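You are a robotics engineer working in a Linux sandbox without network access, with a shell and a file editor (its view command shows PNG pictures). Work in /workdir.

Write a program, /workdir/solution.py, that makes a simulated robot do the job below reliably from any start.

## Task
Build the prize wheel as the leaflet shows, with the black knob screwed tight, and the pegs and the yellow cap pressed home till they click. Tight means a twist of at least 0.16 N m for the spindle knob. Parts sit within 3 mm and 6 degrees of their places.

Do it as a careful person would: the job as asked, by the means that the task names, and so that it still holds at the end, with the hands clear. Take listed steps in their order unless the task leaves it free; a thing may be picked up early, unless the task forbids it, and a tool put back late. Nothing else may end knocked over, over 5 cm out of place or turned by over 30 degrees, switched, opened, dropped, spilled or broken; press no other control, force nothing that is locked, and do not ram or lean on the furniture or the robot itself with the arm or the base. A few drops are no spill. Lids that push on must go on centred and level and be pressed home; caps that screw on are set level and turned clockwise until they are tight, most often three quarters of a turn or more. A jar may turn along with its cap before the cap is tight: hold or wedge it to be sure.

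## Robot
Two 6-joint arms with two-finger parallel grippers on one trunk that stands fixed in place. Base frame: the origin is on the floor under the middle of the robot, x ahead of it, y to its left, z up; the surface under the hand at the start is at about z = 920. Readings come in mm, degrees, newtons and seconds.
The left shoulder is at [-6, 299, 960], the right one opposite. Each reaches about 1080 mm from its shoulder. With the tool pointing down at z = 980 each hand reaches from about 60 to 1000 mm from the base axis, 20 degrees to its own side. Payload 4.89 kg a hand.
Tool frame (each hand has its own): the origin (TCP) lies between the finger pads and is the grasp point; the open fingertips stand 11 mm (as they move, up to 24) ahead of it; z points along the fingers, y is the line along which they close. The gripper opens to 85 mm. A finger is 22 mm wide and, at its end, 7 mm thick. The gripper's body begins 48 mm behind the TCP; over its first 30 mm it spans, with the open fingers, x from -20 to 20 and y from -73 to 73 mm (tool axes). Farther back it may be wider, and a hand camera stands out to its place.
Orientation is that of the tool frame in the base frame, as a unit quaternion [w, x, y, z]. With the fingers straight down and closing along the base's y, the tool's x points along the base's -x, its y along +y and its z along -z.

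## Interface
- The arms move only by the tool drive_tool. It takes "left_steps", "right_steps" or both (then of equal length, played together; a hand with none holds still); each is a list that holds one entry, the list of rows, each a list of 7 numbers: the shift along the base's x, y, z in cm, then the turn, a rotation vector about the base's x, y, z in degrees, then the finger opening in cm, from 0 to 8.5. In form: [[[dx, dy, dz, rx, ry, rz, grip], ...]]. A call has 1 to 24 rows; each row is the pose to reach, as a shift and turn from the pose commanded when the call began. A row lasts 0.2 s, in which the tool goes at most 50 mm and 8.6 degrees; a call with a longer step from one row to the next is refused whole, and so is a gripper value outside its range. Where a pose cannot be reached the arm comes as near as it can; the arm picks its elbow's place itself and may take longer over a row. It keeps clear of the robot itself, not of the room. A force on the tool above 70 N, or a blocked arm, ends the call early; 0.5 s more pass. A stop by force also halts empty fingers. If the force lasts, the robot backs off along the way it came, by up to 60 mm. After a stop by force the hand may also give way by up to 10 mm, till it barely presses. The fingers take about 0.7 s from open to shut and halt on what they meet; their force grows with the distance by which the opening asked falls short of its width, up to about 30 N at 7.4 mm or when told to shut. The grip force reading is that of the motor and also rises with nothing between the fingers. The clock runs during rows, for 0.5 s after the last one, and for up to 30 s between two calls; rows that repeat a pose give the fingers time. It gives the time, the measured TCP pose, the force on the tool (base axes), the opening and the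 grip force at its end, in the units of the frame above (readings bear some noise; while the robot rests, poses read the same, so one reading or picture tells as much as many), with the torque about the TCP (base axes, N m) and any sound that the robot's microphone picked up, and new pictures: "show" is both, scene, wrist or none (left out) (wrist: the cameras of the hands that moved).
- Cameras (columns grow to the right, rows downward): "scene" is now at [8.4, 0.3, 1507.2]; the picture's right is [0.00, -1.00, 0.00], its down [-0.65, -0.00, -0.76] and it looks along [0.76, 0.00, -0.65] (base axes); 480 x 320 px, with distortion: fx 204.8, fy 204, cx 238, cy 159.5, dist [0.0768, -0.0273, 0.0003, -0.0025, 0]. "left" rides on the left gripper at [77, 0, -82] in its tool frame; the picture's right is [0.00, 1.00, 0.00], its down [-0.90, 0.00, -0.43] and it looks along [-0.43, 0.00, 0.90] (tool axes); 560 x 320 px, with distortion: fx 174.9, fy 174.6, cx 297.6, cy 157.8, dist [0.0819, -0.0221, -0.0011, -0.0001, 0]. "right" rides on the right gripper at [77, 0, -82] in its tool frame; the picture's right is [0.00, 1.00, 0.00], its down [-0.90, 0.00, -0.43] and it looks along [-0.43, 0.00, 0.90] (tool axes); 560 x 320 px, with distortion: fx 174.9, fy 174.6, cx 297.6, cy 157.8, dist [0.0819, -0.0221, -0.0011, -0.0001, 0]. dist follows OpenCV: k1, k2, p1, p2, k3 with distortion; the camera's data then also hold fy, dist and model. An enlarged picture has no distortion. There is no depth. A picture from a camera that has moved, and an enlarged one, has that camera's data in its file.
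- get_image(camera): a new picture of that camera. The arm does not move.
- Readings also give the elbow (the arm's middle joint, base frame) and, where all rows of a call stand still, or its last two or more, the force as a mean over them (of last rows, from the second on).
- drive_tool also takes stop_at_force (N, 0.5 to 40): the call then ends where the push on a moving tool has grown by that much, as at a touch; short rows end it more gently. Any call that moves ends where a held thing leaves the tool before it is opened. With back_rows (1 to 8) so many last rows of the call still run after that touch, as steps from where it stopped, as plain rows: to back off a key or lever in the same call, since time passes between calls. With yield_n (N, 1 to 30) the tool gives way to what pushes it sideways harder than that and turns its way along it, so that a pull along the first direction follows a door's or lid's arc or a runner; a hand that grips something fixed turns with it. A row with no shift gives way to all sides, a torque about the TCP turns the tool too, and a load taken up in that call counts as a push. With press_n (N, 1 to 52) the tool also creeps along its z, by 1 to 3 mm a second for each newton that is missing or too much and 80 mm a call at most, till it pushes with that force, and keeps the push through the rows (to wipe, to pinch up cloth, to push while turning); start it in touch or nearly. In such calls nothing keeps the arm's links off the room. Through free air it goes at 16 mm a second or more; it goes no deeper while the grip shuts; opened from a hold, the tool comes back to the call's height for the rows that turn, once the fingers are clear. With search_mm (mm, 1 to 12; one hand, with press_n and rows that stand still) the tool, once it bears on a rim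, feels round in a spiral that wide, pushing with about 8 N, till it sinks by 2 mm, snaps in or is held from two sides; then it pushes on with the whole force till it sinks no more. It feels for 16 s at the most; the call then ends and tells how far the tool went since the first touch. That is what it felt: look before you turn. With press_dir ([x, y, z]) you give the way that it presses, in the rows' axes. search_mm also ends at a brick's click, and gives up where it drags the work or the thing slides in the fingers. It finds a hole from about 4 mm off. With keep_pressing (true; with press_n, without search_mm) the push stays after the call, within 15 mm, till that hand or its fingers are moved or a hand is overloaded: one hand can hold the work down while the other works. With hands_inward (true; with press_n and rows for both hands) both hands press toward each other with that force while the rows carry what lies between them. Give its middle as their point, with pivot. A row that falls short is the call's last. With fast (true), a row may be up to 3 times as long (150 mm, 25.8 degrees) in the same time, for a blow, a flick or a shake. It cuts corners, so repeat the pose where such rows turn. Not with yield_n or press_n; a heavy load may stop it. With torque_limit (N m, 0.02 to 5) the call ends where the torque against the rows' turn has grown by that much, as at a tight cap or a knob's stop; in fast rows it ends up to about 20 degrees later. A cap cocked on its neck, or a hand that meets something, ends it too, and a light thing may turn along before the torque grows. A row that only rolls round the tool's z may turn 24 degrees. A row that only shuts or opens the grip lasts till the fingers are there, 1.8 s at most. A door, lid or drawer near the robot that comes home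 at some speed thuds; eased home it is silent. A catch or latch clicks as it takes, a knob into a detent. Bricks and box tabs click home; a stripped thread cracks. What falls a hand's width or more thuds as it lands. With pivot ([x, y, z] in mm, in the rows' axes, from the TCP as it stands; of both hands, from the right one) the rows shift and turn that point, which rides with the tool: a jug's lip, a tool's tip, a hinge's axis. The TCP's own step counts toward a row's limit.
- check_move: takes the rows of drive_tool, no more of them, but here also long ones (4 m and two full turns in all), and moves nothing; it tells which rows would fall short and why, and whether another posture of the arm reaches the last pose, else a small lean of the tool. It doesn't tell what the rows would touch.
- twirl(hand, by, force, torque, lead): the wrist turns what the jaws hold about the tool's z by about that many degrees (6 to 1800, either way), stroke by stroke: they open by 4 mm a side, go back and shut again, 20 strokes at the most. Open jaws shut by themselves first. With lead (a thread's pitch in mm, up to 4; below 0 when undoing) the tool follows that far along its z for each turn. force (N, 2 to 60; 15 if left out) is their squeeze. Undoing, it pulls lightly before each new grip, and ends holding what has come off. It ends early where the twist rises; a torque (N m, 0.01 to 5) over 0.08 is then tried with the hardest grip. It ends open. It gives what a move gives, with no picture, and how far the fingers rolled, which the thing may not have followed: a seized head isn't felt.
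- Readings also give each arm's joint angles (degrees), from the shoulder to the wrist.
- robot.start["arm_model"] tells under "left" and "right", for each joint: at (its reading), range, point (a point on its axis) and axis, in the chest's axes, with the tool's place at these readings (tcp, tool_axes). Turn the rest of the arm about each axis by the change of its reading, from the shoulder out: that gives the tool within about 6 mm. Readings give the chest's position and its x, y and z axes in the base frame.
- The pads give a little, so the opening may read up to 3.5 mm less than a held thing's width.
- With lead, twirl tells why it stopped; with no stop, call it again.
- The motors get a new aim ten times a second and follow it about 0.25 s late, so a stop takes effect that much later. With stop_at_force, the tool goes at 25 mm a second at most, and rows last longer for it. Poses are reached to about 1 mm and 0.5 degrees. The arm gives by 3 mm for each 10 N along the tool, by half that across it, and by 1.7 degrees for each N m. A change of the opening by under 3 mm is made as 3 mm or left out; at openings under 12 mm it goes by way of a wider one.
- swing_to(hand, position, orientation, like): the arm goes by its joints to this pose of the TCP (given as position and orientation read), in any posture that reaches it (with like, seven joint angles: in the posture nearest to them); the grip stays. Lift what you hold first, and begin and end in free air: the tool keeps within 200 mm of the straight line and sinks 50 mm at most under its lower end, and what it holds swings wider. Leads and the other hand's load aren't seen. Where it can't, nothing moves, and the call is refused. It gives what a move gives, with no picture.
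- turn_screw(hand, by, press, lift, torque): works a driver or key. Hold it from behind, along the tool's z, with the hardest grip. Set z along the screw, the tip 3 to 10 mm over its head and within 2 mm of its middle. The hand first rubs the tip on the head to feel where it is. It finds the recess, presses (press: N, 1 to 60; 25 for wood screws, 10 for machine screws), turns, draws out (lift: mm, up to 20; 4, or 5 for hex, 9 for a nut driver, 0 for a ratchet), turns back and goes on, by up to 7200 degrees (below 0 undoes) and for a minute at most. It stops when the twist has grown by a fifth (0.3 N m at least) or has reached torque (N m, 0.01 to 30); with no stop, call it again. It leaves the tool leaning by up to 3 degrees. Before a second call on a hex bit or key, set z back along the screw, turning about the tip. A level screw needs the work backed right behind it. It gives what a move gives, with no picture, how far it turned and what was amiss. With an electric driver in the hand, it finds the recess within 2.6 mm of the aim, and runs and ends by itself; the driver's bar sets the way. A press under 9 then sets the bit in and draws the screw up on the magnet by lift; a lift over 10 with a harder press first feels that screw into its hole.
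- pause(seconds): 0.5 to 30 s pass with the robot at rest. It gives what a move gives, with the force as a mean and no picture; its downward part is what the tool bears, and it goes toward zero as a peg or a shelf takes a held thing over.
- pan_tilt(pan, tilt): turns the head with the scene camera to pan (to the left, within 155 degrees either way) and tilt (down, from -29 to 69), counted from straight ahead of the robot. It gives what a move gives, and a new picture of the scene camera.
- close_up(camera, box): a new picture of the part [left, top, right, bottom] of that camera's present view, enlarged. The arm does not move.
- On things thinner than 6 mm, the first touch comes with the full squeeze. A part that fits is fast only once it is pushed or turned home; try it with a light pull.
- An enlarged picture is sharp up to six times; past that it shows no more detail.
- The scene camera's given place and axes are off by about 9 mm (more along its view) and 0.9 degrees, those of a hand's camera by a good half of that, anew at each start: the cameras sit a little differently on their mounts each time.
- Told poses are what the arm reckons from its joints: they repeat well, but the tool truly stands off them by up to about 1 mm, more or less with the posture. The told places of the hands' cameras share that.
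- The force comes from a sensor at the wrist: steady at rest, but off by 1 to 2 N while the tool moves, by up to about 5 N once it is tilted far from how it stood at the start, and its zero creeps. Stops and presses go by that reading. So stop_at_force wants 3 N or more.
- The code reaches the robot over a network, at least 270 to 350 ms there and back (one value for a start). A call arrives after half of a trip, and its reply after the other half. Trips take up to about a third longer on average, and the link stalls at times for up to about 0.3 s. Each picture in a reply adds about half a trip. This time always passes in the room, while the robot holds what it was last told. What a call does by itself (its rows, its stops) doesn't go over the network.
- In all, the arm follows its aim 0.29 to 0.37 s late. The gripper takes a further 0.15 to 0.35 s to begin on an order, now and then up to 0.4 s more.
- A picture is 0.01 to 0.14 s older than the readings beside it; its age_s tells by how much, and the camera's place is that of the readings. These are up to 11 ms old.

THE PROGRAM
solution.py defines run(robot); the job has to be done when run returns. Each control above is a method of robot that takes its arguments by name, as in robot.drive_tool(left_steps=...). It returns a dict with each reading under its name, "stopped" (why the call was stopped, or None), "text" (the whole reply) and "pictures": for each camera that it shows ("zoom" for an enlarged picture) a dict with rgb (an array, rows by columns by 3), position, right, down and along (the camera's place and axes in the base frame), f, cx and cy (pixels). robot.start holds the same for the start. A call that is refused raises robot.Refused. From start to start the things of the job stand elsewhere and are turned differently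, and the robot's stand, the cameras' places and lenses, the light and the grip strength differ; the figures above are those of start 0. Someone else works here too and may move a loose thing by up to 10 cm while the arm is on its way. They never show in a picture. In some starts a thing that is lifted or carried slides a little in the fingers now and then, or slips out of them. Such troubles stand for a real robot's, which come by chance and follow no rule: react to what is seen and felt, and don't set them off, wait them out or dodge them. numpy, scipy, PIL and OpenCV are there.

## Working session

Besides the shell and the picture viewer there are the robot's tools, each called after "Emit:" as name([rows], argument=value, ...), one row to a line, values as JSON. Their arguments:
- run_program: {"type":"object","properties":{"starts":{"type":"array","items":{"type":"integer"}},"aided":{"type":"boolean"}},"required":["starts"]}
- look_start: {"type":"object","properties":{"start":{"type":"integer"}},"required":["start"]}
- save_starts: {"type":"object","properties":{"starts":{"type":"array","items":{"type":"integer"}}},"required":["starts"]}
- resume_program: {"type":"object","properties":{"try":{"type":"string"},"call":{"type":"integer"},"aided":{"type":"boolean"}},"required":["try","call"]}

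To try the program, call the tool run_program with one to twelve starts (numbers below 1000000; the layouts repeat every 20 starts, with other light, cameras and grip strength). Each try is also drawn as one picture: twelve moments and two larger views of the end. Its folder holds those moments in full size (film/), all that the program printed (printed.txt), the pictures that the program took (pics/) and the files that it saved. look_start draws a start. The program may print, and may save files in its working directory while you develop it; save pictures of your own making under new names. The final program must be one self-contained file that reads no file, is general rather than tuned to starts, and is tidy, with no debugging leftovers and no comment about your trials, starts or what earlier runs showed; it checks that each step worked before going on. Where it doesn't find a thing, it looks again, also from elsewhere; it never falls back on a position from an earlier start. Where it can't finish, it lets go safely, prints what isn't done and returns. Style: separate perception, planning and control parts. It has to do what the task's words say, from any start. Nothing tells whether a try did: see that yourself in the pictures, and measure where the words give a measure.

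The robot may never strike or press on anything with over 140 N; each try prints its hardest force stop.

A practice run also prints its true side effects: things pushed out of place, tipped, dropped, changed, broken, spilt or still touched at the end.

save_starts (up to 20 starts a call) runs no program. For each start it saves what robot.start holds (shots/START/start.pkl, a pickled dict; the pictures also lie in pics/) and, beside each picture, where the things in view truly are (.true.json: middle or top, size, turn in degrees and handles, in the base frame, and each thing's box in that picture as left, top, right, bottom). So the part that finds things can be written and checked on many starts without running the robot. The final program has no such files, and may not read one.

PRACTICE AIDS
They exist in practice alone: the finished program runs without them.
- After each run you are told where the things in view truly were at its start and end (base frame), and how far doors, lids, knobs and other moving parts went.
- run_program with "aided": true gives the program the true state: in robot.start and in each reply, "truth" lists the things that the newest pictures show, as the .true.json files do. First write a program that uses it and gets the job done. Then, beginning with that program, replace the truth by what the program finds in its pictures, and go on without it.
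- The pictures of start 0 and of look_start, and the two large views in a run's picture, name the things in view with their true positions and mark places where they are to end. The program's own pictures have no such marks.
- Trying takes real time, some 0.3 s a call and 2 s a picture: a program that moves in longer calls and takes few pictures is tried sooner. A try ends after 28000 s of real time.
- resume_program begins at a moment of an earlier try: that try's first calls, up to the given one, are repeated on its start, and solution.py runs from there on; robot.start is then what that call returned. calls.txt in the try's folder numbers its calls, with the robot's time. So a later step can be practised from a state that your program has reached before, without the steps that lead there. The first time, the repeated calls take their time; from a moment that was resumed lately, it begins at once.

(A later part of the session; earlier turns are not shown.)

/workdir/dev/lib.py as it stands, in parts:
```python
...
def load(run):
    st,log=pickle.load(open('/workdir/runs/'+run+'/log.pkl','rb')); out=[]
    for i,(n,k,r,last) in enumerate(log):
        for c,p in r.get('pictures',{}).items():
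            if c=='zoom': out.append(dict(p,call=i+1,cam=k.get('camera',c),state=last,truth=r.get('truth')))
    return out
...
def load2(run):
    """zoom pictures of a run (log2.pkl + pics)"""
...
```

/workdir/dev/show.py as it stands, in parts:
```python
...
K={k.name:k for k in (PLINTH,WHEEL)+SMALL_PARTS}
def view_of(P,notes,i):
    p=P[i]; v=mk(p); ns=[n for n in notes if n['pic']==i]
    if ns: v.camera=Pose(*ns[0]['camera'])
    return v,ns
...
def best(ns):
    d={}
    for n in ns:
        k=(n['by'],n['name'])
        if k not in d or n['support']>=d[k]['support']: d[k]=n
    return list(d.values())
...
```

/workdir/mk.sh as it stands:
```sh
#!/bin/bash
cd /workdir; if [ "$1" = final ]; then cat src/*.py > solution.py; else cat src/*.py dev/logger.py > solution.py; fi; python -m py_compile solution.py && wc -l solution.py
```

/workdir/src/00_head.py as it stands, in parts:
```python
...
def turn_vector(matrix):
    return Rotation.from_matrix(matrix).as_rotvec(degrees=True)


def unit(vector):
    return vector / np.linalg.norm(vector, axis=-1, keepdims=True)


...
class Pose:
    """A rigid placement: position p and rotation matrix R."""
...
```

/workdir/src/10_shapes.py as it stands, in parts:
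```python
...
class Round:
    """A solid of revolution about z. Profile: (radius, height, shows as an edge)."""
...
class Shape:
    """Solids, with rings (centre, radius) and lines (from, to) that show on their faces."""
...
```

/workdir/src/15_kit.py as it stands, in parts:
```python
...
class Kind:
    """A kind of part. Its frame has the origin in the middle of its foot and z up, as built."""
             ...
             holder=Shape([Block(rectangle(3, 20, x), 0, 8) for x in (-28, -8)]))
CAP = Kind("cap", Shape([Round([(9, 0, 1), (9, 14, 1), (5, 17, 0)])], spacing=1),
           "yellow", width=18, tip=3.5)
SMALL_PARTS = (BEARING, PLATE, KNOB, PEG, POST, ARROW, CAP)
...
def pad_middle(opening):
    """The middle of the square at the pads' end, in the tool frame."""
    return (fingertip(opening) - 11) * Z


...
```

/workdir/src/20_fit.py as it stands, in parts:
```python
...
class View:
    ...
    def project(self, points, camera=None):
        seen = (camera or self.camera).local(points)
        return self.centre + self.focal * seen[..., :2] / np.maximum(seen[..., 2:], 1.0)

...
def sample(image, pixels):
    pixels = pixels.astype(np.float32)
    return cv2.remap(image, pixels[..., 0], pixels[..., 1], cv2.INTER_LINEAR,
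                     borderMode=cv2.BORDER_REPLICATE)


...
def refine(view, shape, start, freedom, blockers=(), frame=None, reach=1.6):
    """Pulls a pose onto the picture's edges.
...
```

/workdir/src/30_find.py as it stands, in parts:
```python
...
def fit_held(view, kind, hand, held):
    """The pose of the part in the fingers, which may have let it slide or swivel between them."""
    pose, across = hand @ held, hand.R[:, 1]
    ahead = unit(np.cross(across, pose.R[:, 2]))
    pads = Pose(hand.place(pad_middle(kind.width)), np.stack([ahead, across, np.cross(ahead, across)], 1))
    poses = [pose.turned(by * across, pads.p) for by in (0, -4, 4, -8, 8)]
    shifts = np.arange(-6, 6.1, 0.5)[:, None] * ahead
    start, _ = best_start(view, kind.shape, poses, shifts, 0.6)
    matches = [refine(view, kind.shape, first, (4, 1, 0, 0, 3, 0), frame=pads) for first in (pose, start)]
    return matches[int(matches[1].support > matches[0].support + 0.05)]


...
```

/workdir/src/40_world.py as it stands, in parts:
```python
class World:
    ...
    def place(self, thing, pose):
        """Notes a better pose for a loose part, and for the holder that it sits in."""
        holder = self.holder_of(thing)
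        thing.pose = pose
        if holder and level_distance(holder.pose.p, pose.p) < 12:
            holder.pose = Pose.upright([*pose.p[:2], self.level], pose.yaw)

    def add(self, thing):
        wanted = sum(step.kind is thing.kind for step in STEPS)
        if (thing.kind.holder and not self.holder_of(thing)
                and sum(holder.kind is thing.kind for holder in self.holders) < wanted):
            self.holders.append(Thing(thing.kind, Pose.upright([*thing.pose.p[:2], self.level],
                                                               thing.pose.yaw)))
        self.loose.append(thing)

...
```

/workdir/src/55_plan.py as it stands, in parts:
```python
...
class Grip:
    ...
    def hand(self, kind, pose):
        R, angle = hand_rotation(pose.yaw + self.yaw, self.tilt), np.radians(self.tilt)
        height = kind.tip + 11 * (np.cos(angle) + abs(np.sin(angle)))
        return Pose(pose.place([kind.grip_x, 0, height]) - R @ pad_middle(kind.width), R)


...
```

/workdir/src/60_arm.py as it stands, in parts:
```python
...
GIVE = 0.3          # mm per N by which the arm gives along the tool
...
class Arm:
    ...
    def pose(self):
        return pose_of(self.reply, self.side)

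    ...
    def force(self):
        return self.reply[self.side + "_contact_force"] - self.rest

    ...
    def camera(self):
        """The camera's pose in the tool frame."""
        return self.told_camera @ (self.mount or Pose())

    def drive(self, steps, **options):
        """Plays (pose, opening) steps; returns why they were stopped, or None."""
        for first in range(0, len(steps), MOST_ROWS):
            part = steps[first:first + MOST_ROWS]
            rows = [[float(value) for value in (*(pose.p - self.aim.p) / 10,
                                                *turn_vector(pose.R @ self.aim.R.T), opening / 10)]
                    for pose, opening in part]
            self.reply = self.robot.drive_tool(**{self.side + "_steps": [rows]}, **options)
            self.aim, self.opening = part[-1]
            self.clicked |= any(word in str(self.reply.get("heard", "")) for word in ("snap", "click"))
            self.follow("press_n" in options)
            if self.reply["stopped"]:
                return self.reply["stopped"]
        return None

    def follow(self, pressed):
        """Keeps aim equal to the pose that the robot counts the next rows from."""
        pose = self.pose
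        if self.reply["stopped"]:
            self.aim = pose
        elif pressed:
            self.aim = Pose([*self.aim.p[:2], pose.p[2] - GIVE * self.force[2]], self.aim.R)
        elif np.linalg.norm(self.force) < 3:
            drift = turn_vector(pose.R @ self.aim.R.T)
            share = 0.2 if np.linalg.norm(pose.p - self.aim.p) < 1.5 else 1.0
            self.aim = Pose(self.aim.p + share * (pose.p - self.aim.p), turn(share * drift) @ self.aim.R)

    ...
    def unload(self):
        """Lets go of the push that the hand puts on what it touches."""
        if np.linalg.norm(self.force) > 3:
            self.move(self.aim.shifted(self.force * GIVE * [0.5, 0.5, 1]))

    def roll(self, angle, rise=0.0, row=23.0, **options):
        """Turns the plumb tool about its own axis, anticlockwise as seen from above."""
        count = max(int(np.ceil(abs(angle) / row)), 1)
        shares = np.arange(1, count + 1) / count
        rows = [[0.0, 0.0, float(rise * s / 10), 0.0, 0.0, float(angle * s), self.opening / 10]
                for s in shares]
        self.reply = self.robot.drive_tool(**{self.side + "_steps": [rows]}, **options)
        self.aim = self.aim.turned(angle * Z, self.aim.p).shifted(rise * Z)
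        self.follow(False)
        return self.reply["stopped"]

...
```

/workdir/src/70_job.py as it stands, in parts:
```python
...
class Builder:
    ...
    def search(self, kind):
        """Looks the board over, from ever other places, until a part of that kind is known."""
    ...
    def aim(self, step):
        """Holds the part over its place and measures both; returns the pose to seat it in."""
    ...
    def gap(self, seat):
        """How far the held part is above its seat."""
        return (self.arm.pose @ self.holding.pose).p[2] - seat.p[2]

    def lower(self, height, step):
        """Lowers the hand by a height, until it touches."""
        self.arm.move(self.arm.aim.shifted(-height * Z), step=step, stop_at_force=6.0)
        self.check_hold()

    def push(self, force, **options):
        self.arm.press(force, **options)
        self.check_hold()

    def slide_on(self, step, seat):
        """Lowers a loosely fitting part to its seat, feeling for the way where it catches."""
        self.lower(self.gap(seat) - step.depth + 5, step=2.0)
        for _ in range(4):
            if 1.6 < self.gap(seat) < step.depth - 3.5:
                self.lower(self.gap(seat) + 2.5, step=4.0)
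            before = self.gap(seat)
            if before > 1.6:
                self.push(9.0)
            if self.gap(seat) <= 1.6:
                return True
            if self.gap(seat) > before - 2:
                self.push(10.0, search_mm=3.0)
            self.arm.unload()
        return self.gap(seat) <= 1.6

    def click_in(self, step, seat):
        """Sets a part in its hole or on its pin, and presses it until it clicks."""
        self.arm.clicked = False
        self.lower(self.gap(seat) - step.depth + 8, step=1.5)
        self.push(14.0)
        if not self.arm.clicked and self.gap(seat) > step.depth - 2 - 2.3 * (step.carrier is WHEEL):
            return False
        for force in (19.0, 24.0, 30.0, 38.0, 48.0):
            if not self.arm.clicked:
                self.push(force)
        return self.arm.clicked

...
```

View /workdir/runs/017_start9/film.png

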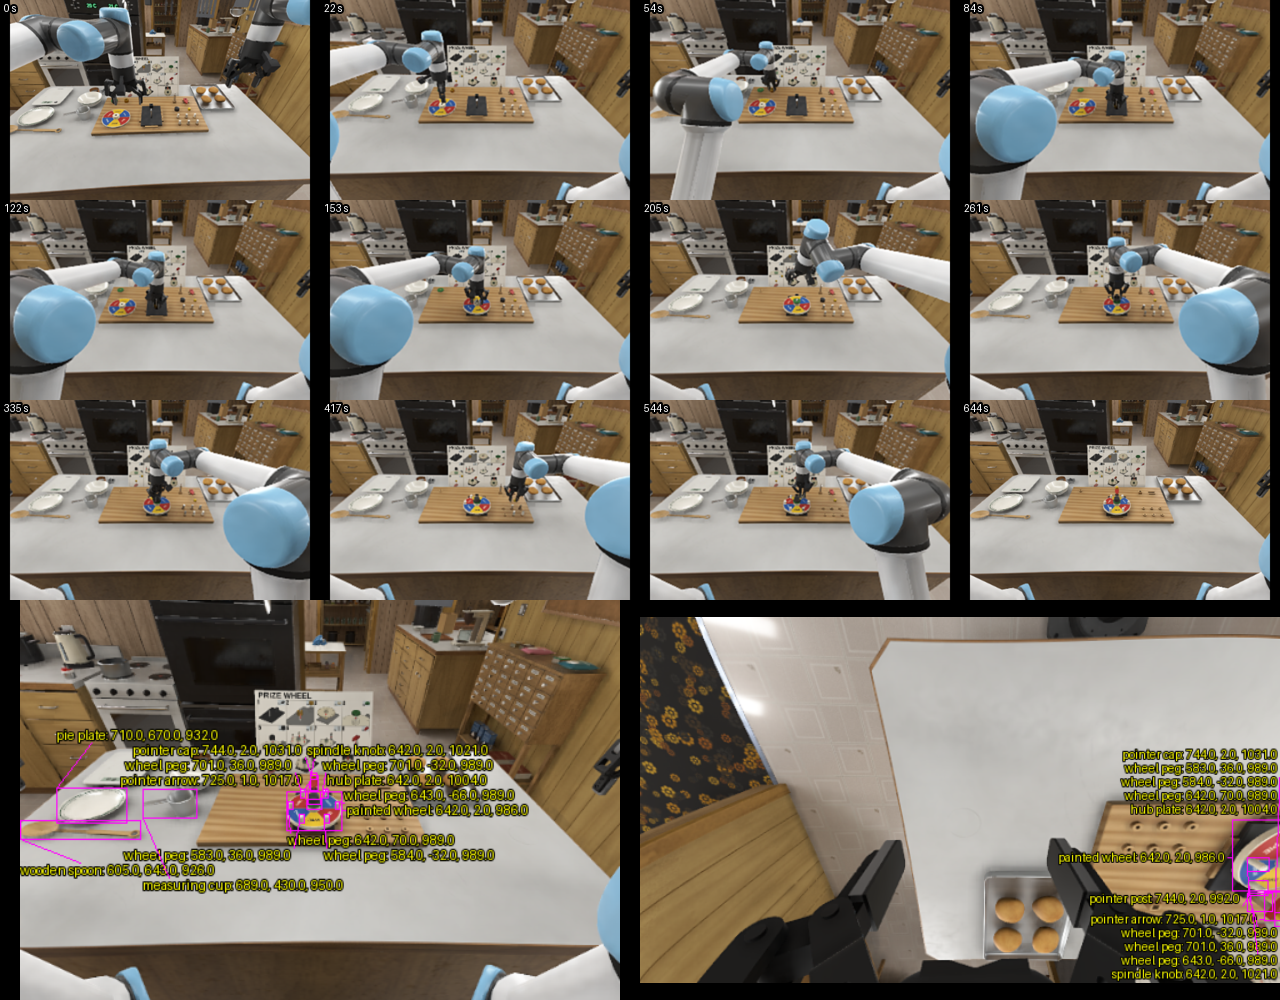

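```bash
cd /workdir/dev; cat > summ.py <<'E'
"""summ.py runprefix : true end poses against their places, clicks, twists, setbacks"""
import sys,glob,pickle,re,numpy as np
np.set_printoptions(suppress=True,legacy='1.25')
for d in sorted(sum((glob.glob('/workdir/runs/%s*'%a) for a in sys.argv[1:]),[])):
    try: st,log,notes=pickle.load(open(d+'/log2.pkl','rb'))
    except Exception as e: print(d,e); continue
    L=open(d+'/trace.txt').read().split('\n')
    clicks=[re.search(r"press_n': ([\d.]+)",l)[1][:-2] if 'press_n' in l else '?' for l in L if re.search(r'(snap|click)\s*$',l)]
    heard=[(i+1,r['heard']) for i,(n,k,r,last) in enumerate(log) if r.get('heard') and str(r['heard']) not in('snap',)]
    tw=[re.search(r'Mz (\S+)',l)[1] for l in L if 'tighten/' in l and 'Mz' in l]
    aims=[]
    for l in L:
        m=re.search(r'fit fit_held (\w+)',l)
        if m: kind=m[1]
        if '> plan_grip' in l: pass
        if '> aim' in l: aims.append(kind[:2])
    print(d.split('/')[-1],'t',log[-1][3]['t'],'clicks',*clicks,'| Mz',*tw[2:],'| aims',''.join(a[0] for a in aims),'| searches',sum('search_mm' in l for l in L),'| heard',heard)
    for l in L:
        if 'SETBACK' in l: print('    ',l)
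    seen={}
    for n,k,r,last in log:
        for t in r.get('truth') or []:
            if t['name'] in('pointer arrow','pointer cap','pointer post','painted wheel'): seen[t['name']]=t
    if seen: print('    ',*['%s %s tilt %s'%(n.split()[1],t['centre'],t['tilt']) for n,t in seen.items()])
E
python summ.py 017; awk '$1>=262' ../runs/017_start9/trace.txt | grep -vE "pic [0-9]+ (left|right)|notice|inspect" | cut -c1-170
```

```text
017_start3 t 567.8 clicks 19 19 19 30 19 30 30 | Mz -0.02 -0.12 -0.27 | aims bwhkpppppppac | searches 1 | heard []
     wheel [592.0, 102.0, 986.0] tilt 0 post [694.0, 102.0, 992.0] tilt 1 arrow [675.0, 102.0, 1016.0] tilt 2 cap [694.0, 102.0, 1031.0] tilt 1
017_start6 t 576.9 clicks 24 24 30 24 24 24 38 | Mz 0.03 -0.27 | aims bwhkpppppppac | searches 2 | heard []
     wheel [692.0, 102.0, 986.0] tilt 0 post [794.0, 102.0, 992.0] tilt 1 arrow [774.0, 102.0, 1016.0] tilt 3 cap [793.0, 102.0, 1031.0] tilt 1
017_start7 t 593.0 clicks 30 30 19 19 24 24 24 | Mz -0.02 -0.1 -0.27 | aims bwhkpppppppac | searches 1 | heard []
     wheel [644.0, 53.0, 986.0] tilt 0 post [746.0, 53.0, 992.0] tilt 1 arrow [726.0, 54.0, 1016.0] tilt 3 cap [745.0, 53.0, 1031.0] tilt 1
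017_start9 t 644.2 clicks 19 24 30 19 24 19 19 | Mz -0.07 -0.19 -0.3 | aims bbwhkpppppppac | searches 5 | heard []
     wheel [642.0, 2.0, 986.0] tilt 0 post [744.0, 2.0, 992.0] tilt 0 arrow [725.0, 1.0, 1017.0] tilt 2 cap [744.0, 2.0, 1031.0] tilt 0
262 pick/set_opening r t 563.1 p [805.7, -158.0, 1002.0] F [0.0, 0.1, 1.0] Mz -0.01 w 12.2   
263 pick r t 564.7 p [805.5, -157.9, 1026.1] F [-0.3, 0.2, -0.6] Mz -0.01 w 12.2   
264 insert/aim/travel r t 568.2 p [741.0, 1.1, 1055.7] F [0.1, 0.7, 0.3] Mz 0.0 w 12.2   
265    fit fit_held post pic 56 [742.24   1.93 994.06] [ 0.1  1.1 -0.1] d [-0.96  0.7   0.01] 0.65
265    fit fit_held post pic 56 [742.19   1.94 994.07] [ 0.1  1.1 -0.1] d [-0.01  0.71  0.02] 0.63
265    fit fit_entry plinth pic 56 [641.52   1.78 940.4 ] [ 0.   0.  -0.1] d [-0.14  0.08  0.  ] 0.86
265   > aim (array([743.52,   1.59, 952.4 ]), -0.1, 'held', array([ 8.61,  0.7 , 61.05]))
266 insert r t 570.5 p [741.1, 1.2, 1038.9] F [0.2, 0.7, 0.3] Mz 0.01 w 12.2   
266   > gap 24.89
267 insert/slide_on/lower r t 572.4 p [742.0, 1.2, 1031.2] F [1.8, 0.9, 0.1] Mz 0.01 w 12.2 {'stop_at_force': 6.0}  
267   > gap 17.2
267   > gap 17.2
268 insert/slide_on/lower r t 574.4 p [741.8, 1.2, 1014.1] F [4.0, 0.9, 3.1] Mz 0.03 w 12.2 {'stop_at_force': 6.0}  
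268   > gap 0.1
268   > gap 0.1
269 insert/unload r t 575.8 p [741.9, 1.2, 1014.1] F [1.6, 1.0, 3.4] Mz -0.01 w 12.2   
270 insert/let_go/set_opening r t 577.6 p [741.7, 1.1, 1012.2] F [-0.3, 0.7, 0.1] Mz -0.01 w 22.7   
271 insert/let_go/lift_clear r t 579.7 p [741.7, 1.0, 1088.7] F [0.8, 0.5, -0.4] Mz -0.01 w 22.7   
272    fit insert post pic 57 [743.94   1.   952.4 ] [ 0.   0.  -0.1] d [ 0.86 -0.26  0.  ] 0.77
272   > plan_grip ('arrow', 8.5, Grip(side='right', yaw=0, tilt=0, opening=38.0))
273 pick/approach/travel r t 584.3 p [813.5, -238.3, 1018.8] F [0.0, -0.1, -0.1] Mz 0.01 w 38.1   
275    fit fit_resting arrow pic 59 [ 822.13 -238.35  948.4 ] [ 0.   0.  -0.2] d [0.28 0.04 0.  ] 0.96
275    fit fit_resting arrow pic 59 [ 827.16 -238.21  940.4 ] [0.  0.  0.4] d [0.57 0.34 0.  ] 0.47
276 pick r t 587.7 p [813.8, -238.3, 988.6] F [-0.4, 0.1, 0.6] Mz 0.01 w 38.1   
277 pick r t 589.5 p [813.8, -238.5, 973.7] F [0.1, 0.4, 0.2] Mz 0.01 w 38.1 {'stop_at_force': 5.0}  
278 pick/set_opening r t 591.1 p [813.7, -238.5, 973.9] F [-0.1, 0.3, -0.2] Mz 0.01 w 24.0   
279 pick r t 592.9 p [814.4, -238.4, 997.5] F [0.2, 0.9, -0.3] Mz 0.01 w 24.0   
280 insert/aim/travel r t 596.8 p [734.4, 1.4, 1083.0] F [-0.1, 0.2, 0.1] Mz 0.01 w 24.0   
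281    fit fit_held arrow pic 60 [ 743.16    1.83 1057.25] [ 0.2  1.8 -0.5] d [ 0.33  0.39 -0.25] 0.93
281    fit fit_held arrow pic 60 [ 743.89    1.86 1057.78] [ 0.2 -1.6 -0.5] d [0.06 0.44 0.28] 0.86
281    fit fit_entry post pic 60 [742.68  -1.13 952.4 ] [ 0.   0.  -0.4] d [0. 0. 0.] 0.0
281   > aim (array([ 743.08,    1.27, 1011.4 ]), -0.4, 'held', array([-8.76,  0.4 , 25.75]))
282 insert r t 598.9 p [733.5, 1.0, 1060.3] F [0.1, 0.1, 0.4] Mz -0.01 w 24.0   
282   > gap 23.44
283 insert/slide_on/lower r t 600.8 p [733.8, 1.0, 1053.0] F [-0.4, 0.0, -0.1] Mz 0.01 w 24.0 {'stop_at_force': 6.0}  
283   > gap 16.14
283   > gap 16.14
284 insert/slide_on/lower r t 603.0 p [733.6, 0.7, 1037.7] F [0.0, 0.4, 0.7] Mz 0.0 w 24.0 {'stop_at_force': 6.0} TOUCH; the commanded pose now lies on the row's line, as
284   > gap 0.84
284   > gap 0.84
285 insert/let_go/set_opening r t 604.6 p [733.6, 0.7, 1037.7] F [0.0, 0.4, 0.1] Mz 0.0 w 35.2   
286 insert/let_go/lift_clear r t 606.2 p [733.9, 0.8, 1086.5] F [-0.2, 0.3, -0.3] Mz 0.0 w 35.2   
287    fit insert arrow pic 61 [ 742.97    0.8  1011.4 ] [ 0.   0.  -0.7] d [-0.07 -0.48  0.  ] 0.88
287   > plan_grip ('cap', 7.6, Grip(side='right', yaw=0, tilt=0, opening=32.0))
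288 pick/approach/travel r t 611.7 p [722.0, -242.6, 1012.8] F [0.0, 0.0, 0.3] Mz 0.0 w 32.3   
290    fit fit_resting cap pic 63 [ 722.41 -243.2   940.4 ] [0. 0. 0.] d [-0.06  0.14  0.  ] 0.93
291 pick r t 614.4 p [722.0, -242.5, 987.2] F [0.1, 0.1, 0.0] Mz 0.03 w 32.3   
292 pick r t 616.2 p [722.4, -243.0, 968.1] F [-0.5, 0.6, 0.1] Mz -0.01 w 32.3 {'stop_at_force': 5.0}  
293 pick/set_opening r t 618.0 p [722.3, -243.0, 968.3] F [-0.2, 0.6, 0.4] Mz 0.0 w 17.9   
294 pick r t 619.8 p [722.4, -243.2, 991.7] F [0.1, 0.7, -0.5] Mz 0.0 w 17.9   
295 insert/aim/travel r t 623.5 p [742.5, 1.6, 1088.1] F [0.1, 0.1, -0.4] Mz 0.01 w 17.9   
296    fit fit_held cap pic 64 [ 742.61    1.47 1060.2 ] [-0.2 -0.7  0. ] d [-0.01 -0.02  0.  ] 0.73
296    fit fit_held cap pic 64 [ 743.18    1.54 1060.38] [-0.2 -9.8  0. ] d [0.48 0.05 0.01] 0.83
296    fit fit_entry post pic 64 [738.22   0.32 952.56] [-0.7  3.6  0.7] d [-4.81 -0.95  0.16] 0.86
296   > aim (array([ 743.22,    1.31, 1022.4 ]), -0.0, 'held', array([-0.74,  0.05, 27.72]))
297 insert r t 626.1 p [746.8, 1.1, 1063.3] F [-0.1, 0.1, 0.1] Mz 0.01 w 17.9   
297   > gap 13.47
298 insert/click_in/lower r t 628.8 p [747.8, 0.7, 1052.9] F [0.4, 0.0, 3.3] Mz 0.01 w 17.9 {'stop_at_force': 6.0}  
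299 click_in/push/press r t 630.6 p [747.2, 0.7, 1050.5] F [0.9, 0.0, 11.7] Mz 0.01 w 17.9 {'press_n': 14.0}  
299   > gap 0.65
300 click_in/push/press r t 632.5 p [747.7, 0.4, 1049.4] F [0.9, 0.1, 17.0] Mz 0.02 w 17.9 {'press_n': 19.0}  snap
301 insert/unload r t 633.7 p [747.9, 0.5, 1049.5] F [1.0, 0.5, 9.4] Mz 0.02 w 17.9   
302 insert/let_go/set_opening r t 635.7 p [748.1, 0.5, 1049.6] F [0.1, 0.3, -0.3] Mz 0.03 w 28.8   
303 insert/let_go/lift_clear r t 637.6 p [726.8, -11.1, 1083.6] F [0.5, 0.6, 0.1] Mz 0.02 w 28.8   
304    fit insert cap pic 65 [ 743.63    1.18 1022.4 ] [ 0.   0.  -0.1] d [ 0.   -0.24  0.  ] 0.96
305 park/travel r t 644.2 p [444.9, -570.3, 1200.7] F [-0.7, 0.7, 0.0] Mz 0.01 w 85.1   
```

```bash
cd /workdir/dev; python show.py 017_start9 55 56 60 63 64 65 --k=1.25 --cols=3 --crop=0.6
```

```text
(no output)
```

View /workdir/a.png

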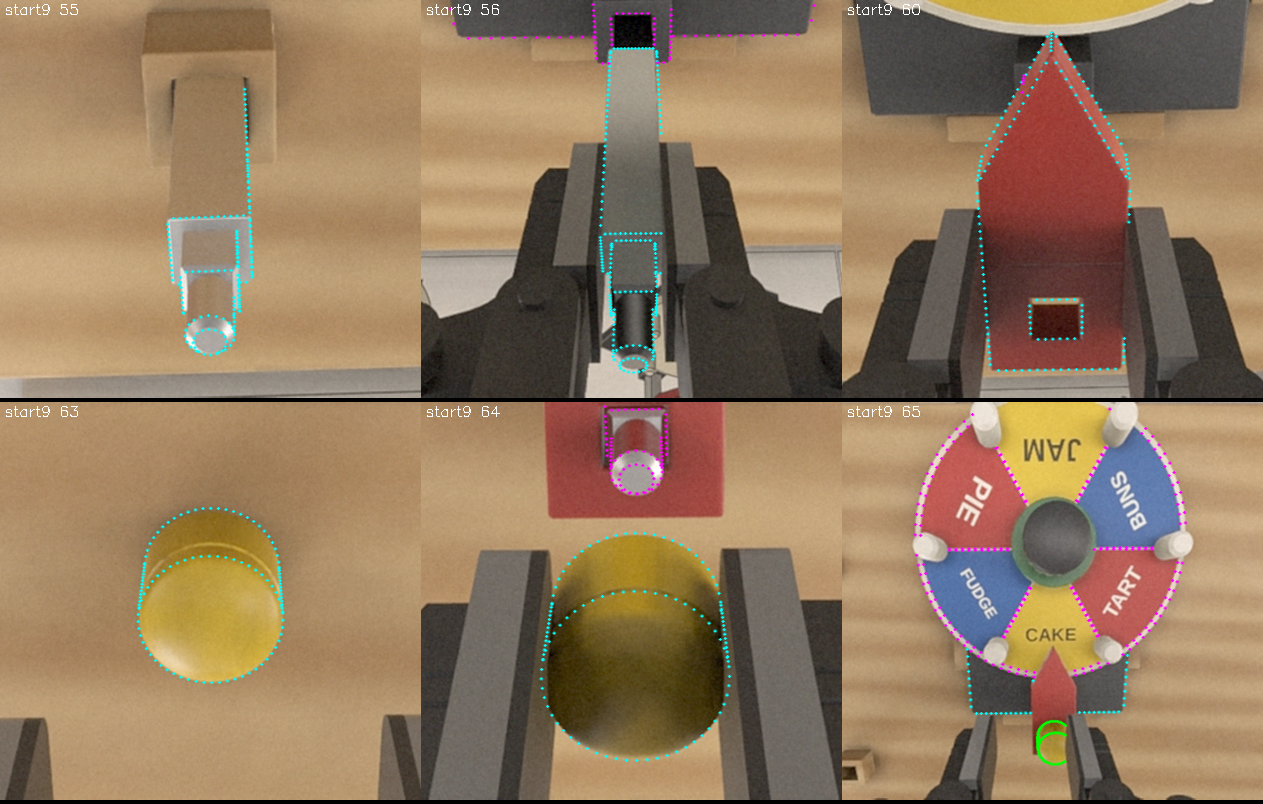

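```bash
cd /workdir/dev; cat > t7.py <<'E'
from show import *
ims=[]
for run in ('017_start3','017_start6','017_start7','017_start9'):
    st,P,log,notes=load2(run)
    for n in best([n for n in notes if n['name']=='cap' and n['by'] in('fit_resting',)]):
        v,ns=view_of(P,notes,n['pic']); pose=Pose(*n['pose'])
        # profile along the wall facing the camera
        d=unit((v.camera.p-pose.p)*[1,1,0]); zs=np.arange(-1,17,0.5)
        px=v.project(pose.p+9*d+zs[:,None]*Z)
        print(run,' '.join('%g:%d'%(z,l) for z,l in zip(zs,sample(v.lab,px[None])[0,:,0]) if z>6))
E
python t7.py; awk '$1>=26 && $1<=50' ../runs/017_start9/trace.txt | grep -vE "pic [0-9]+ (left|right)|notice|inspect" | cut -c1-150
```

```text
017_start3 6.5:34 7:34 7.5:34 8:35 8.5:35 9:35 9.5:35 10:38 10.5:50 11:37 11.5:35 12:35 12.5:36 13:37 13.5:39 14:43 14.5:47 15:49 15.5:51 16:52 16.5:52
017_start6 6.5:32 7:32 7.5:33 8:33 8.5:33 9:33 9.5:33 10:36 10.5:40 11:34 11.5:35 12:35 12.5:36 13:35 13.5:38 14:41 14.5:45 15:47 15.5:49 16:50 16.5:50
017_start7 6.5:37 7:38 7.5:38 8:38 8.5:38 9:39 9.5:39 10:44 10.5:58 11:44 11.5:39 12:40 12.5:41 13:41 13.5:43 14:49 14.5:53 15:57 15.5:58 16:60 16.5:61
017_start9 6.5:35 7:34 7.5:34 8:33 8.5:34 9:34 9.5:34 10:40 10.5:51 11:47 11.5:36 12:34 12.5:36 13:36 13.5:38 14:42 14.5:45 15:48 15.5:51 16:52 16.5:53
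26 insert/aim/travel l t 59.4 p [641.5, 2.3, 1087.2] F [0.4, -0.1, -1.0] Mz 0.01 w 28.2   
27    fit fit_held bearing pic 10 [ 641.55    2.85 1056.49] [ -0.5  -0.5 -15.1] d [ 0.15  0.63 -0.  ] 0.81
27    fit fit_held bearing pic 10 [ 641.55    2.85 1056.48] [ -0.5  -0.6 -15.1] d [ 0.59  0.38 -0.01] 0.81
27    fit fit_entry plinth pic 10 [642.1    2.11 939.49] [ 0.  0. -0.] d [-0.16  0.02  0.  ] 0.78
27   > aim (array([642.1 ,   2.11, 951.49]), -15.0, 'held', array([ 0.27,  0.62, 30.71]))
28 insert l t 61.8 p [642.7, 1.3, 1054.3] F [-0.3, -0.2, -0.7] Mz 0.01 w 28.2   
28   > gap 72.11
29 insert/slide_on/lower l t 63.9 p [642.7, 1.4, 1045.9] F [-0.4, -0.3, -0.6] Mz 0.02 w 28.2 {'stop_at_force': 6.0}  
29   > gap 63.71
29   > gap 63.71
30 insert/slide_on/lower l t 68.5 p [642.5, 1.7, 984.5] F [0.3, -0.5, 0.3] Mz 0.01 w 27.5 {'stop_at_force': 6.0} TOUCH; the commanded pose now lies on
30   > gap 2.31
31 slide_on/push/press l t 70.4 p [642.5, 1.8, 984.4] F [-1.8, 1.0, 7.3] Mz 0.01 w 27.5 {'press_n': 9.0}  
31   > gap 2.2
31   > gap 2.2
32 slide_on/push/press l t 75.8 p [641.8, 1.9, 984.1] F [0.5, -0.2, 0.3] Mz 0.01 w 27.5 {'press_n': 10.0, 'search_mm': 3.0} it sank and bears again, o
32   > gap 1.9
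32   > gap 1.9
33 insert/slide_on/lower l t 77.5 p [641.8, 1.9, 984.1] F [-0.1, -0.3, 0.4] Mz 0.01 w 27.5 {'stop_at_force': 6.0} TOUCH; the commanded pose now lies o
33   > gap 1.9
34 slide_on/push/press l t 79.3 p [641.9, 1.9, 984.1] F [-0.7, 0.4, 7.8] Mz 0.01 w 27.5 {'press_n': 9.0}  
34   > gap 1.9
34   > gap 1.9
35 slide_on/push/press l t 83.7 p [642.7, 1.8, 984.4] F [0.6, -0.1, -0.1] Mz 0.0 w 27.5 {'press_n': 10.0, 'search_mm': 3.0} it sank and bears again, o
35   > gap 2.2
35   > gap 2.2
36 insert/slide_on/lower l t 85.3 p [642.7, 1.8, 984.4] F [0.4, -0.8, 0.1] Mz -0.01 w 27.5 {'stop_at_force': 6.0} TOUCH; the commanded pose now lies o
36   > gap 2.2
37 slide_on/push/press l t 87.1 p [642.7, 1.8, 984.4] F [0.2, 0.9, 6.9] Mz -0.02 w 27.5 {'press_n': 9.0}  
37   > gap 2.2
37   > gap 2.2
38 slide_on/push/press l t 93.0 p [641.8, 1.9, 983.9] F [0.7, -0.1, 0.3] Mz 0.0 w 27.5 {'press_n': 10.0, 'search_mm': 3.0} it sank and bears again, or
38   > gap 1.7
38   > gap 1.7
39 insert/slide_on/lower l t 94.6 p [641.8, 1.9, 983.9] F [0.9, -0.3, 0.3] Mz 0.0 w 27.5 {'stop_at_force': 6.0} TOUCH; the commanded pose now lies on 
39   > gap 1.7
40 slide_on/push/press l t 96.5 p [641.8, 1.9, 983.9] F [0.3, 0.2, 6.6] Mz 0.0 w 27.5 {'press_n': 9.0}  
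40   > gap 1.7
40   > gap 1.7
41 slide_on/push/press l t 101.8 p [642.6, 1.9, 983.8] F [-2.7, 0.5, -0.1] Mz 0.0 w 27.5 {'press_n': 10.0, 'search_mm': 3.0} it sank and bears again, 
41   > gap 1.6
42 insert l t 104.7 p [642.6, 0.9, 1063.8] F [0.0, 0.1, -1.6] Mz 0.0 w 27.5   
43 insert/aim/travel l t 106.0 p [642.6, 1.7, 1087.0] F [0.1, -0.1, -1.7] Mz 0.01 w 27.5   
44    fit fit_held bearing pic 11 [ 641.8     2.75 1056.29] [ -0.2  -0.7 -15.2] d [-0.56  0.17 -0.  ] 0.76
44    fit fit_held bearing pic 11 [ 641.82    2.76 1056.28] [ -0.2  -0.7 -15.2] d [ 0.33 -0.33 -0.02] 0.78
44    fit fit_entry plinth pic 11 [642.16   1.97 939.49] [ 0.  0. -0.] d [-0.11 -0.12  0.  ] 0.82
44   > aim (array([642.16,   1.97, 951.49]), -15.0, 'held', array([ 0.83,  0.49, 30.72]))
45 insert l t 108.5 p [643.8, 0.8, 1053.8] F [0.1, 0.2, -1.1] Mz 0.01 w 27.5   
45   > gap 71.61
46 insert/slide_on/lower l t 110.4 p [643.9, 0.9, 1046.3] F [-0.2, -0.2, -1.1] Mz 0.02 w 27.5 {'stop_at_force': 6.0}  
46   > gap 64.11
46   > gap 64.11
47 insert/slide_on/lower l t 112.1 p [643.7, 0.8, 1040.7] F [0.2, -0.4, 1.0] Mz 0.02 w 27.5 {'stop_at_force': 6.0} TOUCH; the commanded pose now lies 
47   > gap 58.51
48 slide_on/push/press l t 114.0 p [643.7, 0.7, 1040.7] F [-0.6, -0.1, 8.0] Mz 0.02 w 27.5 {'press_n': 9.0}  
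48   > gap 58.51
48   > gap 58.51
49 slide_on/push/press l t 121.7 p [642.5, 1.5, 983.8] F [0.3, 0.5, 0.8] Mz 0.02 w 27.5 {'press_n': 10.0, 'search_mm': 3.0} it sank and bears again, o
49   > gap 1.59
49   > gap 1.59
49   > gap 1.59
50 insert/let_go/set_opening l t 123.5 p [642.5, 1.5, 983.8] F [0.5, 0.1, 0.0] Mz 0.02 w 38.1   
```

```bash
cd /workdir; python - <<'E'
def sub(f,a,b,n=1):
    s=open('src/'+f).read(); assert s.count(a)>=1,(f,a); open('src/'+f,'w').write(s.replace(a,b,n))
sub('15_kit.py','''CAP = Kind("cap", Shape([Round([(9, 0, 1), (9, 14, 1), (5, 17, 0)])], spacing=1),
''','''CAP = Kind("cap", Shape([Round([(9, 0, 1), (9, 10.5, 1), (9, 14, 1), (5, 17, 0)])], spacing=1),
''')
E
cd dev; cat > t8.py <<'E'
from show import *
import collections
res=collections.defaultdict(list)
for run in sys.argv[1:]:
    st,P,log,notes=load2(run)
    done=set()
    for n in notes:
        if n['by']!='fit_held' or n['pic'] in done: continue
        done.add(n['pic']); v,ns=view_of(P,notes,n['pic']); kind=K[n['name']]; pose=Pose(*n['start']); hand=v.tool
        across=hand.R[:,1]; ahead=unit(np.cross(across,pose.R[:,2]))
        pads=Pose(hand.place(pad_middle(kind.width)),np.stack([ahead,across,np.cross(ahead,across)],1))
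        out=[]
        for fr in ((4,1,0,0,3,0),(4,1,6,0,3,0),(4,1,6,0,0,0)):
            m=refine(v,kind.shape,pose,fr,frame=pads); d=pads.R.T@(m.pose.p-pose.p); a=turn_vector(m.pose.R@pose.R.T)@across
            out+=[d[0],d[2],a,m.support]
        res[n['name']].append((run[4:],out))
for k,v in res.items():
    for r,o in v[::1 if k!='peg' else 3]: print('%-9s %-8s'%(k,r),' | '.join('x%5.2f z%5.2f a%5.1f s%.2f'%tuple(o[i:i+4]) for i in (0,4,8)))
E
python t8.py 017_start3 017_start6 017_start7 017_start9
```

```text
bearing   start3   x-0.49 z 0.00 a -0.4 s0.91 | x 0.33 z-1.24 a -0.5 s0.91 | x 0.18 z-1.19 a  0.0 s0.90
bearing   start6   x 0.15 z-0.01 a -0.9 s0.87 | x 1.02 z-1.49 a -0.9 s0.94 | x 0.75 z-1.43 a  0.0 s0.93
bearing   start7   x 0.99 z-0.00 a -0.6 s0.88 | x 1.72 z-1.27 a -0.7 s0.94 | x 1.52 z-1.24 a  0.0 s0.93
bearing   start9   x-0.19 z 0.00 a -0.7 s0.81 | x 1.00 z-1.78 a -0.9 s0.95 | x 0.71 z-1.69 a  0.0 s0.90
bearing   start9   x-0.57 z-0.00 a -0.8 s0.76 | x 0.90 z-2.88 a -0.1 s0.91 | x 0.87 z-2.88 a  0.0 s0.92
wheel     start3   x 0.21 z-0.00 a -0.2 s0.87 | x 0.26 z-0.33 a -0.2 s0.89 | x 0.22 z-0.33 a  0.0 s0.90
wheel     start6   x-0.26 z 0.00 a -0.2 s0.89 | x-0.25 z-0.10 a -0.2 s0.90 | x-0.27 z-0.12 a  0.0 s0.90
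wheel     start7   x 0.50 z 0.00 a -0.2 s0.93 | x 0.43 z 0.38 a -0.1 s0.93 | x 0.43 z 0.40 a  0.0 s0.93
wheel     start9   x-0.31 z-0.00 a  0.1 s0.48 | x-0.33 z-0.70 a -0.4 s0.52 | x-0.32 z-0.57 a  0.0 s0.51
hub plate start3   x-0.89 z 0.02 a  1.9 s0.78 | x 0.78 z-2.12 a -0.6 s0.90 | x 0.47 z-1.75 a  0.0 s0.88
hub plate start6   x 0.27 z 0.01 a  0.9 s0.91 | x 1.50 z-1.62 a -0.8 s0.89 | x 1.07 z-1.08 a  0.0 s0.86
hub plate start7   x-0.44 z 0.01 a  1.0 s0.92 | x 0.37 z-1.11 a -0.3 s0.89 | x 0.25 z-0.97 a  0.0 s0.89
hub plate start9   x-0.13 z 0.01 a  0.9 s0.92 | x 0.76 z-1.15 a -0.4 s0.88 | x 0.51 z-0.84 a  0.0 s0.88
knob      start3   x 0.62 z 0.00 a  0.0 s0.73 | x 0.97 z-0.38 a -0.0 s0.70 | x 0.90 z-0.31 a  0.0 s0.71
knob      start6   x 0.13 z 0.01 a  1.0 s0.71 | x 0.08 z 0.05 a  1.0 s0.67 | x 0.20 z 0.05 a  0.0 s0.67
knob      start7   x-0.20 z 0.00 a  0.2 s0.66 | x 0.01 z-0.23 a -0.0 s0.69 | x 0.03 z-0.25 a  0.0 s0.71
knob      start9   x-0.06 z 0.00 a  1.5 s0.80 | x-0.05 z 0.01 a  1.4 s0.81 | x 0.23 z-0.18 a  0.0 s0.77
peg       start3   x 1.06 z 0.00 a -0.9 s0.90 | x 1.41 z-0.66 a -0.4 s0.90 | x 1.35 z-0.81 a  0.0 s0.87
peg       start3   x 0.11 z 0.01 a -0.7 s0.90 | x 0.45 z-0.56 a -0.4 s0.90 | x 0.42 z-0.77 a  0.0 s0.88
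peg       start6   x 0.47 z 0.00 a -1.0 s0.86 | x 1.76 z-2.15 a -0.0 s0.93 | x 1.74 z-2.15 a  0.0 s0.93
peg       start6   x-0.43 z 0.00 a -1.0 s0.85 | x 0.85 z-2.05 a -0.3 s0.87 | x 0.80 z-2.16 a  0.0 s0.88
peg       start7   x 0.53 z-0.00 a -1.0 s0.72 | x 1.87 z-1.67 a -0.1 s0.80 | x 1.88 z-1.71 a  0.0 s0.81
peg       start7   x-0.16 z 0.01 a -0.8 s0.65 | x 0.67 z-1.57 a -0.2 s0.72 | x 1.13 z-2.31 a  0.0 s0.82
peg       start9   x 0.62 z 0.00 a -0.8 s0.85 | x 1.73 z-1.81 a -0.0 s0.86 | x 1.69 z-1.76 a  0.0 s0.86
peg       start9   x 0.49 z-0.01 a -0.6 s0.86 | x 0.19 z 0.53 a -0.8 s0.85 | x 0.24 z-0.09 a  0.0 s0.86
post      start3   x-1.54 z 0.03 a  1.6 s0.72 | x-0.02 z-2.47 a  3.1 s0.78 | x-1.69 z 0.39 a  0.0 s0.66
post      start6   x-1.59 z 0.01 a  1.5 s0.75 | x-1.17 z-0.56 a  2.6 s0.80 | x-1.41 z 0.14 a  0.0 s0.68
post      start7   x-1.43 z 0.00 a  0.9 s0.72 | x-0.19 z-2.32 a  2.3 s0.78 | x 1.64 z-1.60 a  0.0 s0.70
post      start9   x-0.96 z 0.00 a  1.0 s0.65 | x 0.52 z-2.39 a  2.4 s0.74 | x-1.53 z 1.12 a  0.0 s0.55
arrow     start3   x-0.05 z-0.28 a  2.1 s0.83 | x 1.38 z-1.79 a -0.7 s0.94 | x 1.08 z-1.54 a  0.0 s0.93
arrow     start6   x-1.17 z-0.19 a  1.3 s0.69 | x 1.60 z-1.83 a -0.2 s0.96 | x 1.35 z-1.70 a  0.0 s0.95
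arrow     start7   x-0.09 z-0.12 a  0.9 s0.93 | x 0.96 z-1.02 a -0.7 s0.98 | x 0.67 z-0.78 a  0.0 s0.96
arrow     start9   x 0.33 z-0.25 a  1.8 s0.93 | x 1.09 z-1.09 a  0.4 s0.93 | x 1.23 z-1.21 a  0.0 s0.91
cap       start3   x 0.39 z-0.00 a -1.7 s0.84 | x 0.87 z-0.45 a -1.5 s0.83 | x 0.38 z-0.34 a  0.0 s0.84
cap       start6   x 0.11 z 0.00 a -0.6 s0.81 | x 3.00 z-1.85 a -1.4 s0.89 | x 2.68 z-1.82 a  0.0 s0.92
cap       start7   x-0.43 z 0.01 a  1.4 s0.81 | x 2.09 z-2.16 a -0.1 s0.93 | x 2.06 z-2.15 a  0.0 s0.94
cap       start9   x-0.00 z 0.00 a -0.8 s0.76 | x 2.04 z-3.30 a  0.1 s0.91 | x 2.09 z-3.32 a  0.0 s0.90
```

```bash
cd /workdir; python - <<'E'
def sub(f,a,b,n=1):
    s=open('src/'+f).read(); assert s.count(a)>=1,(f,a); open('src/'+f,'w').write(s.replace(a,b,n))
sub('60_arm.py','''            self.follow("press_n" in options)
''','''            self.follow(options)
''')
sub('60_arm.py','''    def follow(self, pressed):
        """Keeps aim equal to the pose that the robot counts the next rows from."""
        pose = self.pose
        if self.reply["stopped"]:
            self.aim = pose
        elif pressed:
            self.aim = Pose([*self.aim.p[:2], pose.p[2] - GIVE * self.force[2]], self.aim.R)
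''','''    def follow(self, options):
        """Keeps aim equal to the pose that the robot counts the next rows from."""
        pose, stopped = self.pose, self.reply["stopped"]
        if stopped and "row's line" in stopped:
            self.aim = Pose([*self.aim.p[:2], pose.p[2]], self.aim.R)
        elif stopped:
            self.aim = pose
        elif "press_n" in options:
            self.aim = Pose([*self.aim.p[:2], pose.p[2] - GIVE * self.force[2]], self.aim.R)
''')
sub('60_arm.py','self.follow(False)','self.follow(options)')
s=open('src/70_job.py').read()
a=s.index('    def slide_on('); b=s.index('    def click_in(')
s=s[:a]+'''    def slide_on(self, step, seat):
        """Lowers a loosely fitting part to its seat, feeling for the way where it catches."""
        self.lower(self.gap(seat) - step.depth + 5, step=2.0)
        for _ in range(4):
            if self.gap(seat) < step.depth - 3.5:
                self.lower(self.gap(seat) + 4, step=4.0)
            before = self.gap(seat)
            if before < 1.5:
                return True
            self.push(9.0)
            if self.gap(seat) > before - 2:
                if self.gap(seat) < 4.5:
                    return True
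                self.push(10.0, search_mm=3.0)
            self.arm.unload()
        return self.gap(seat) < 4.5

'''+s[b:]
open('src/70_job.py','w').write(s)
sub('30_find.py','matches[0].support + 0.05)]','matches[0].support + 0.12)]')
E
./mk.sh
```

```text
1677 solution.py
```

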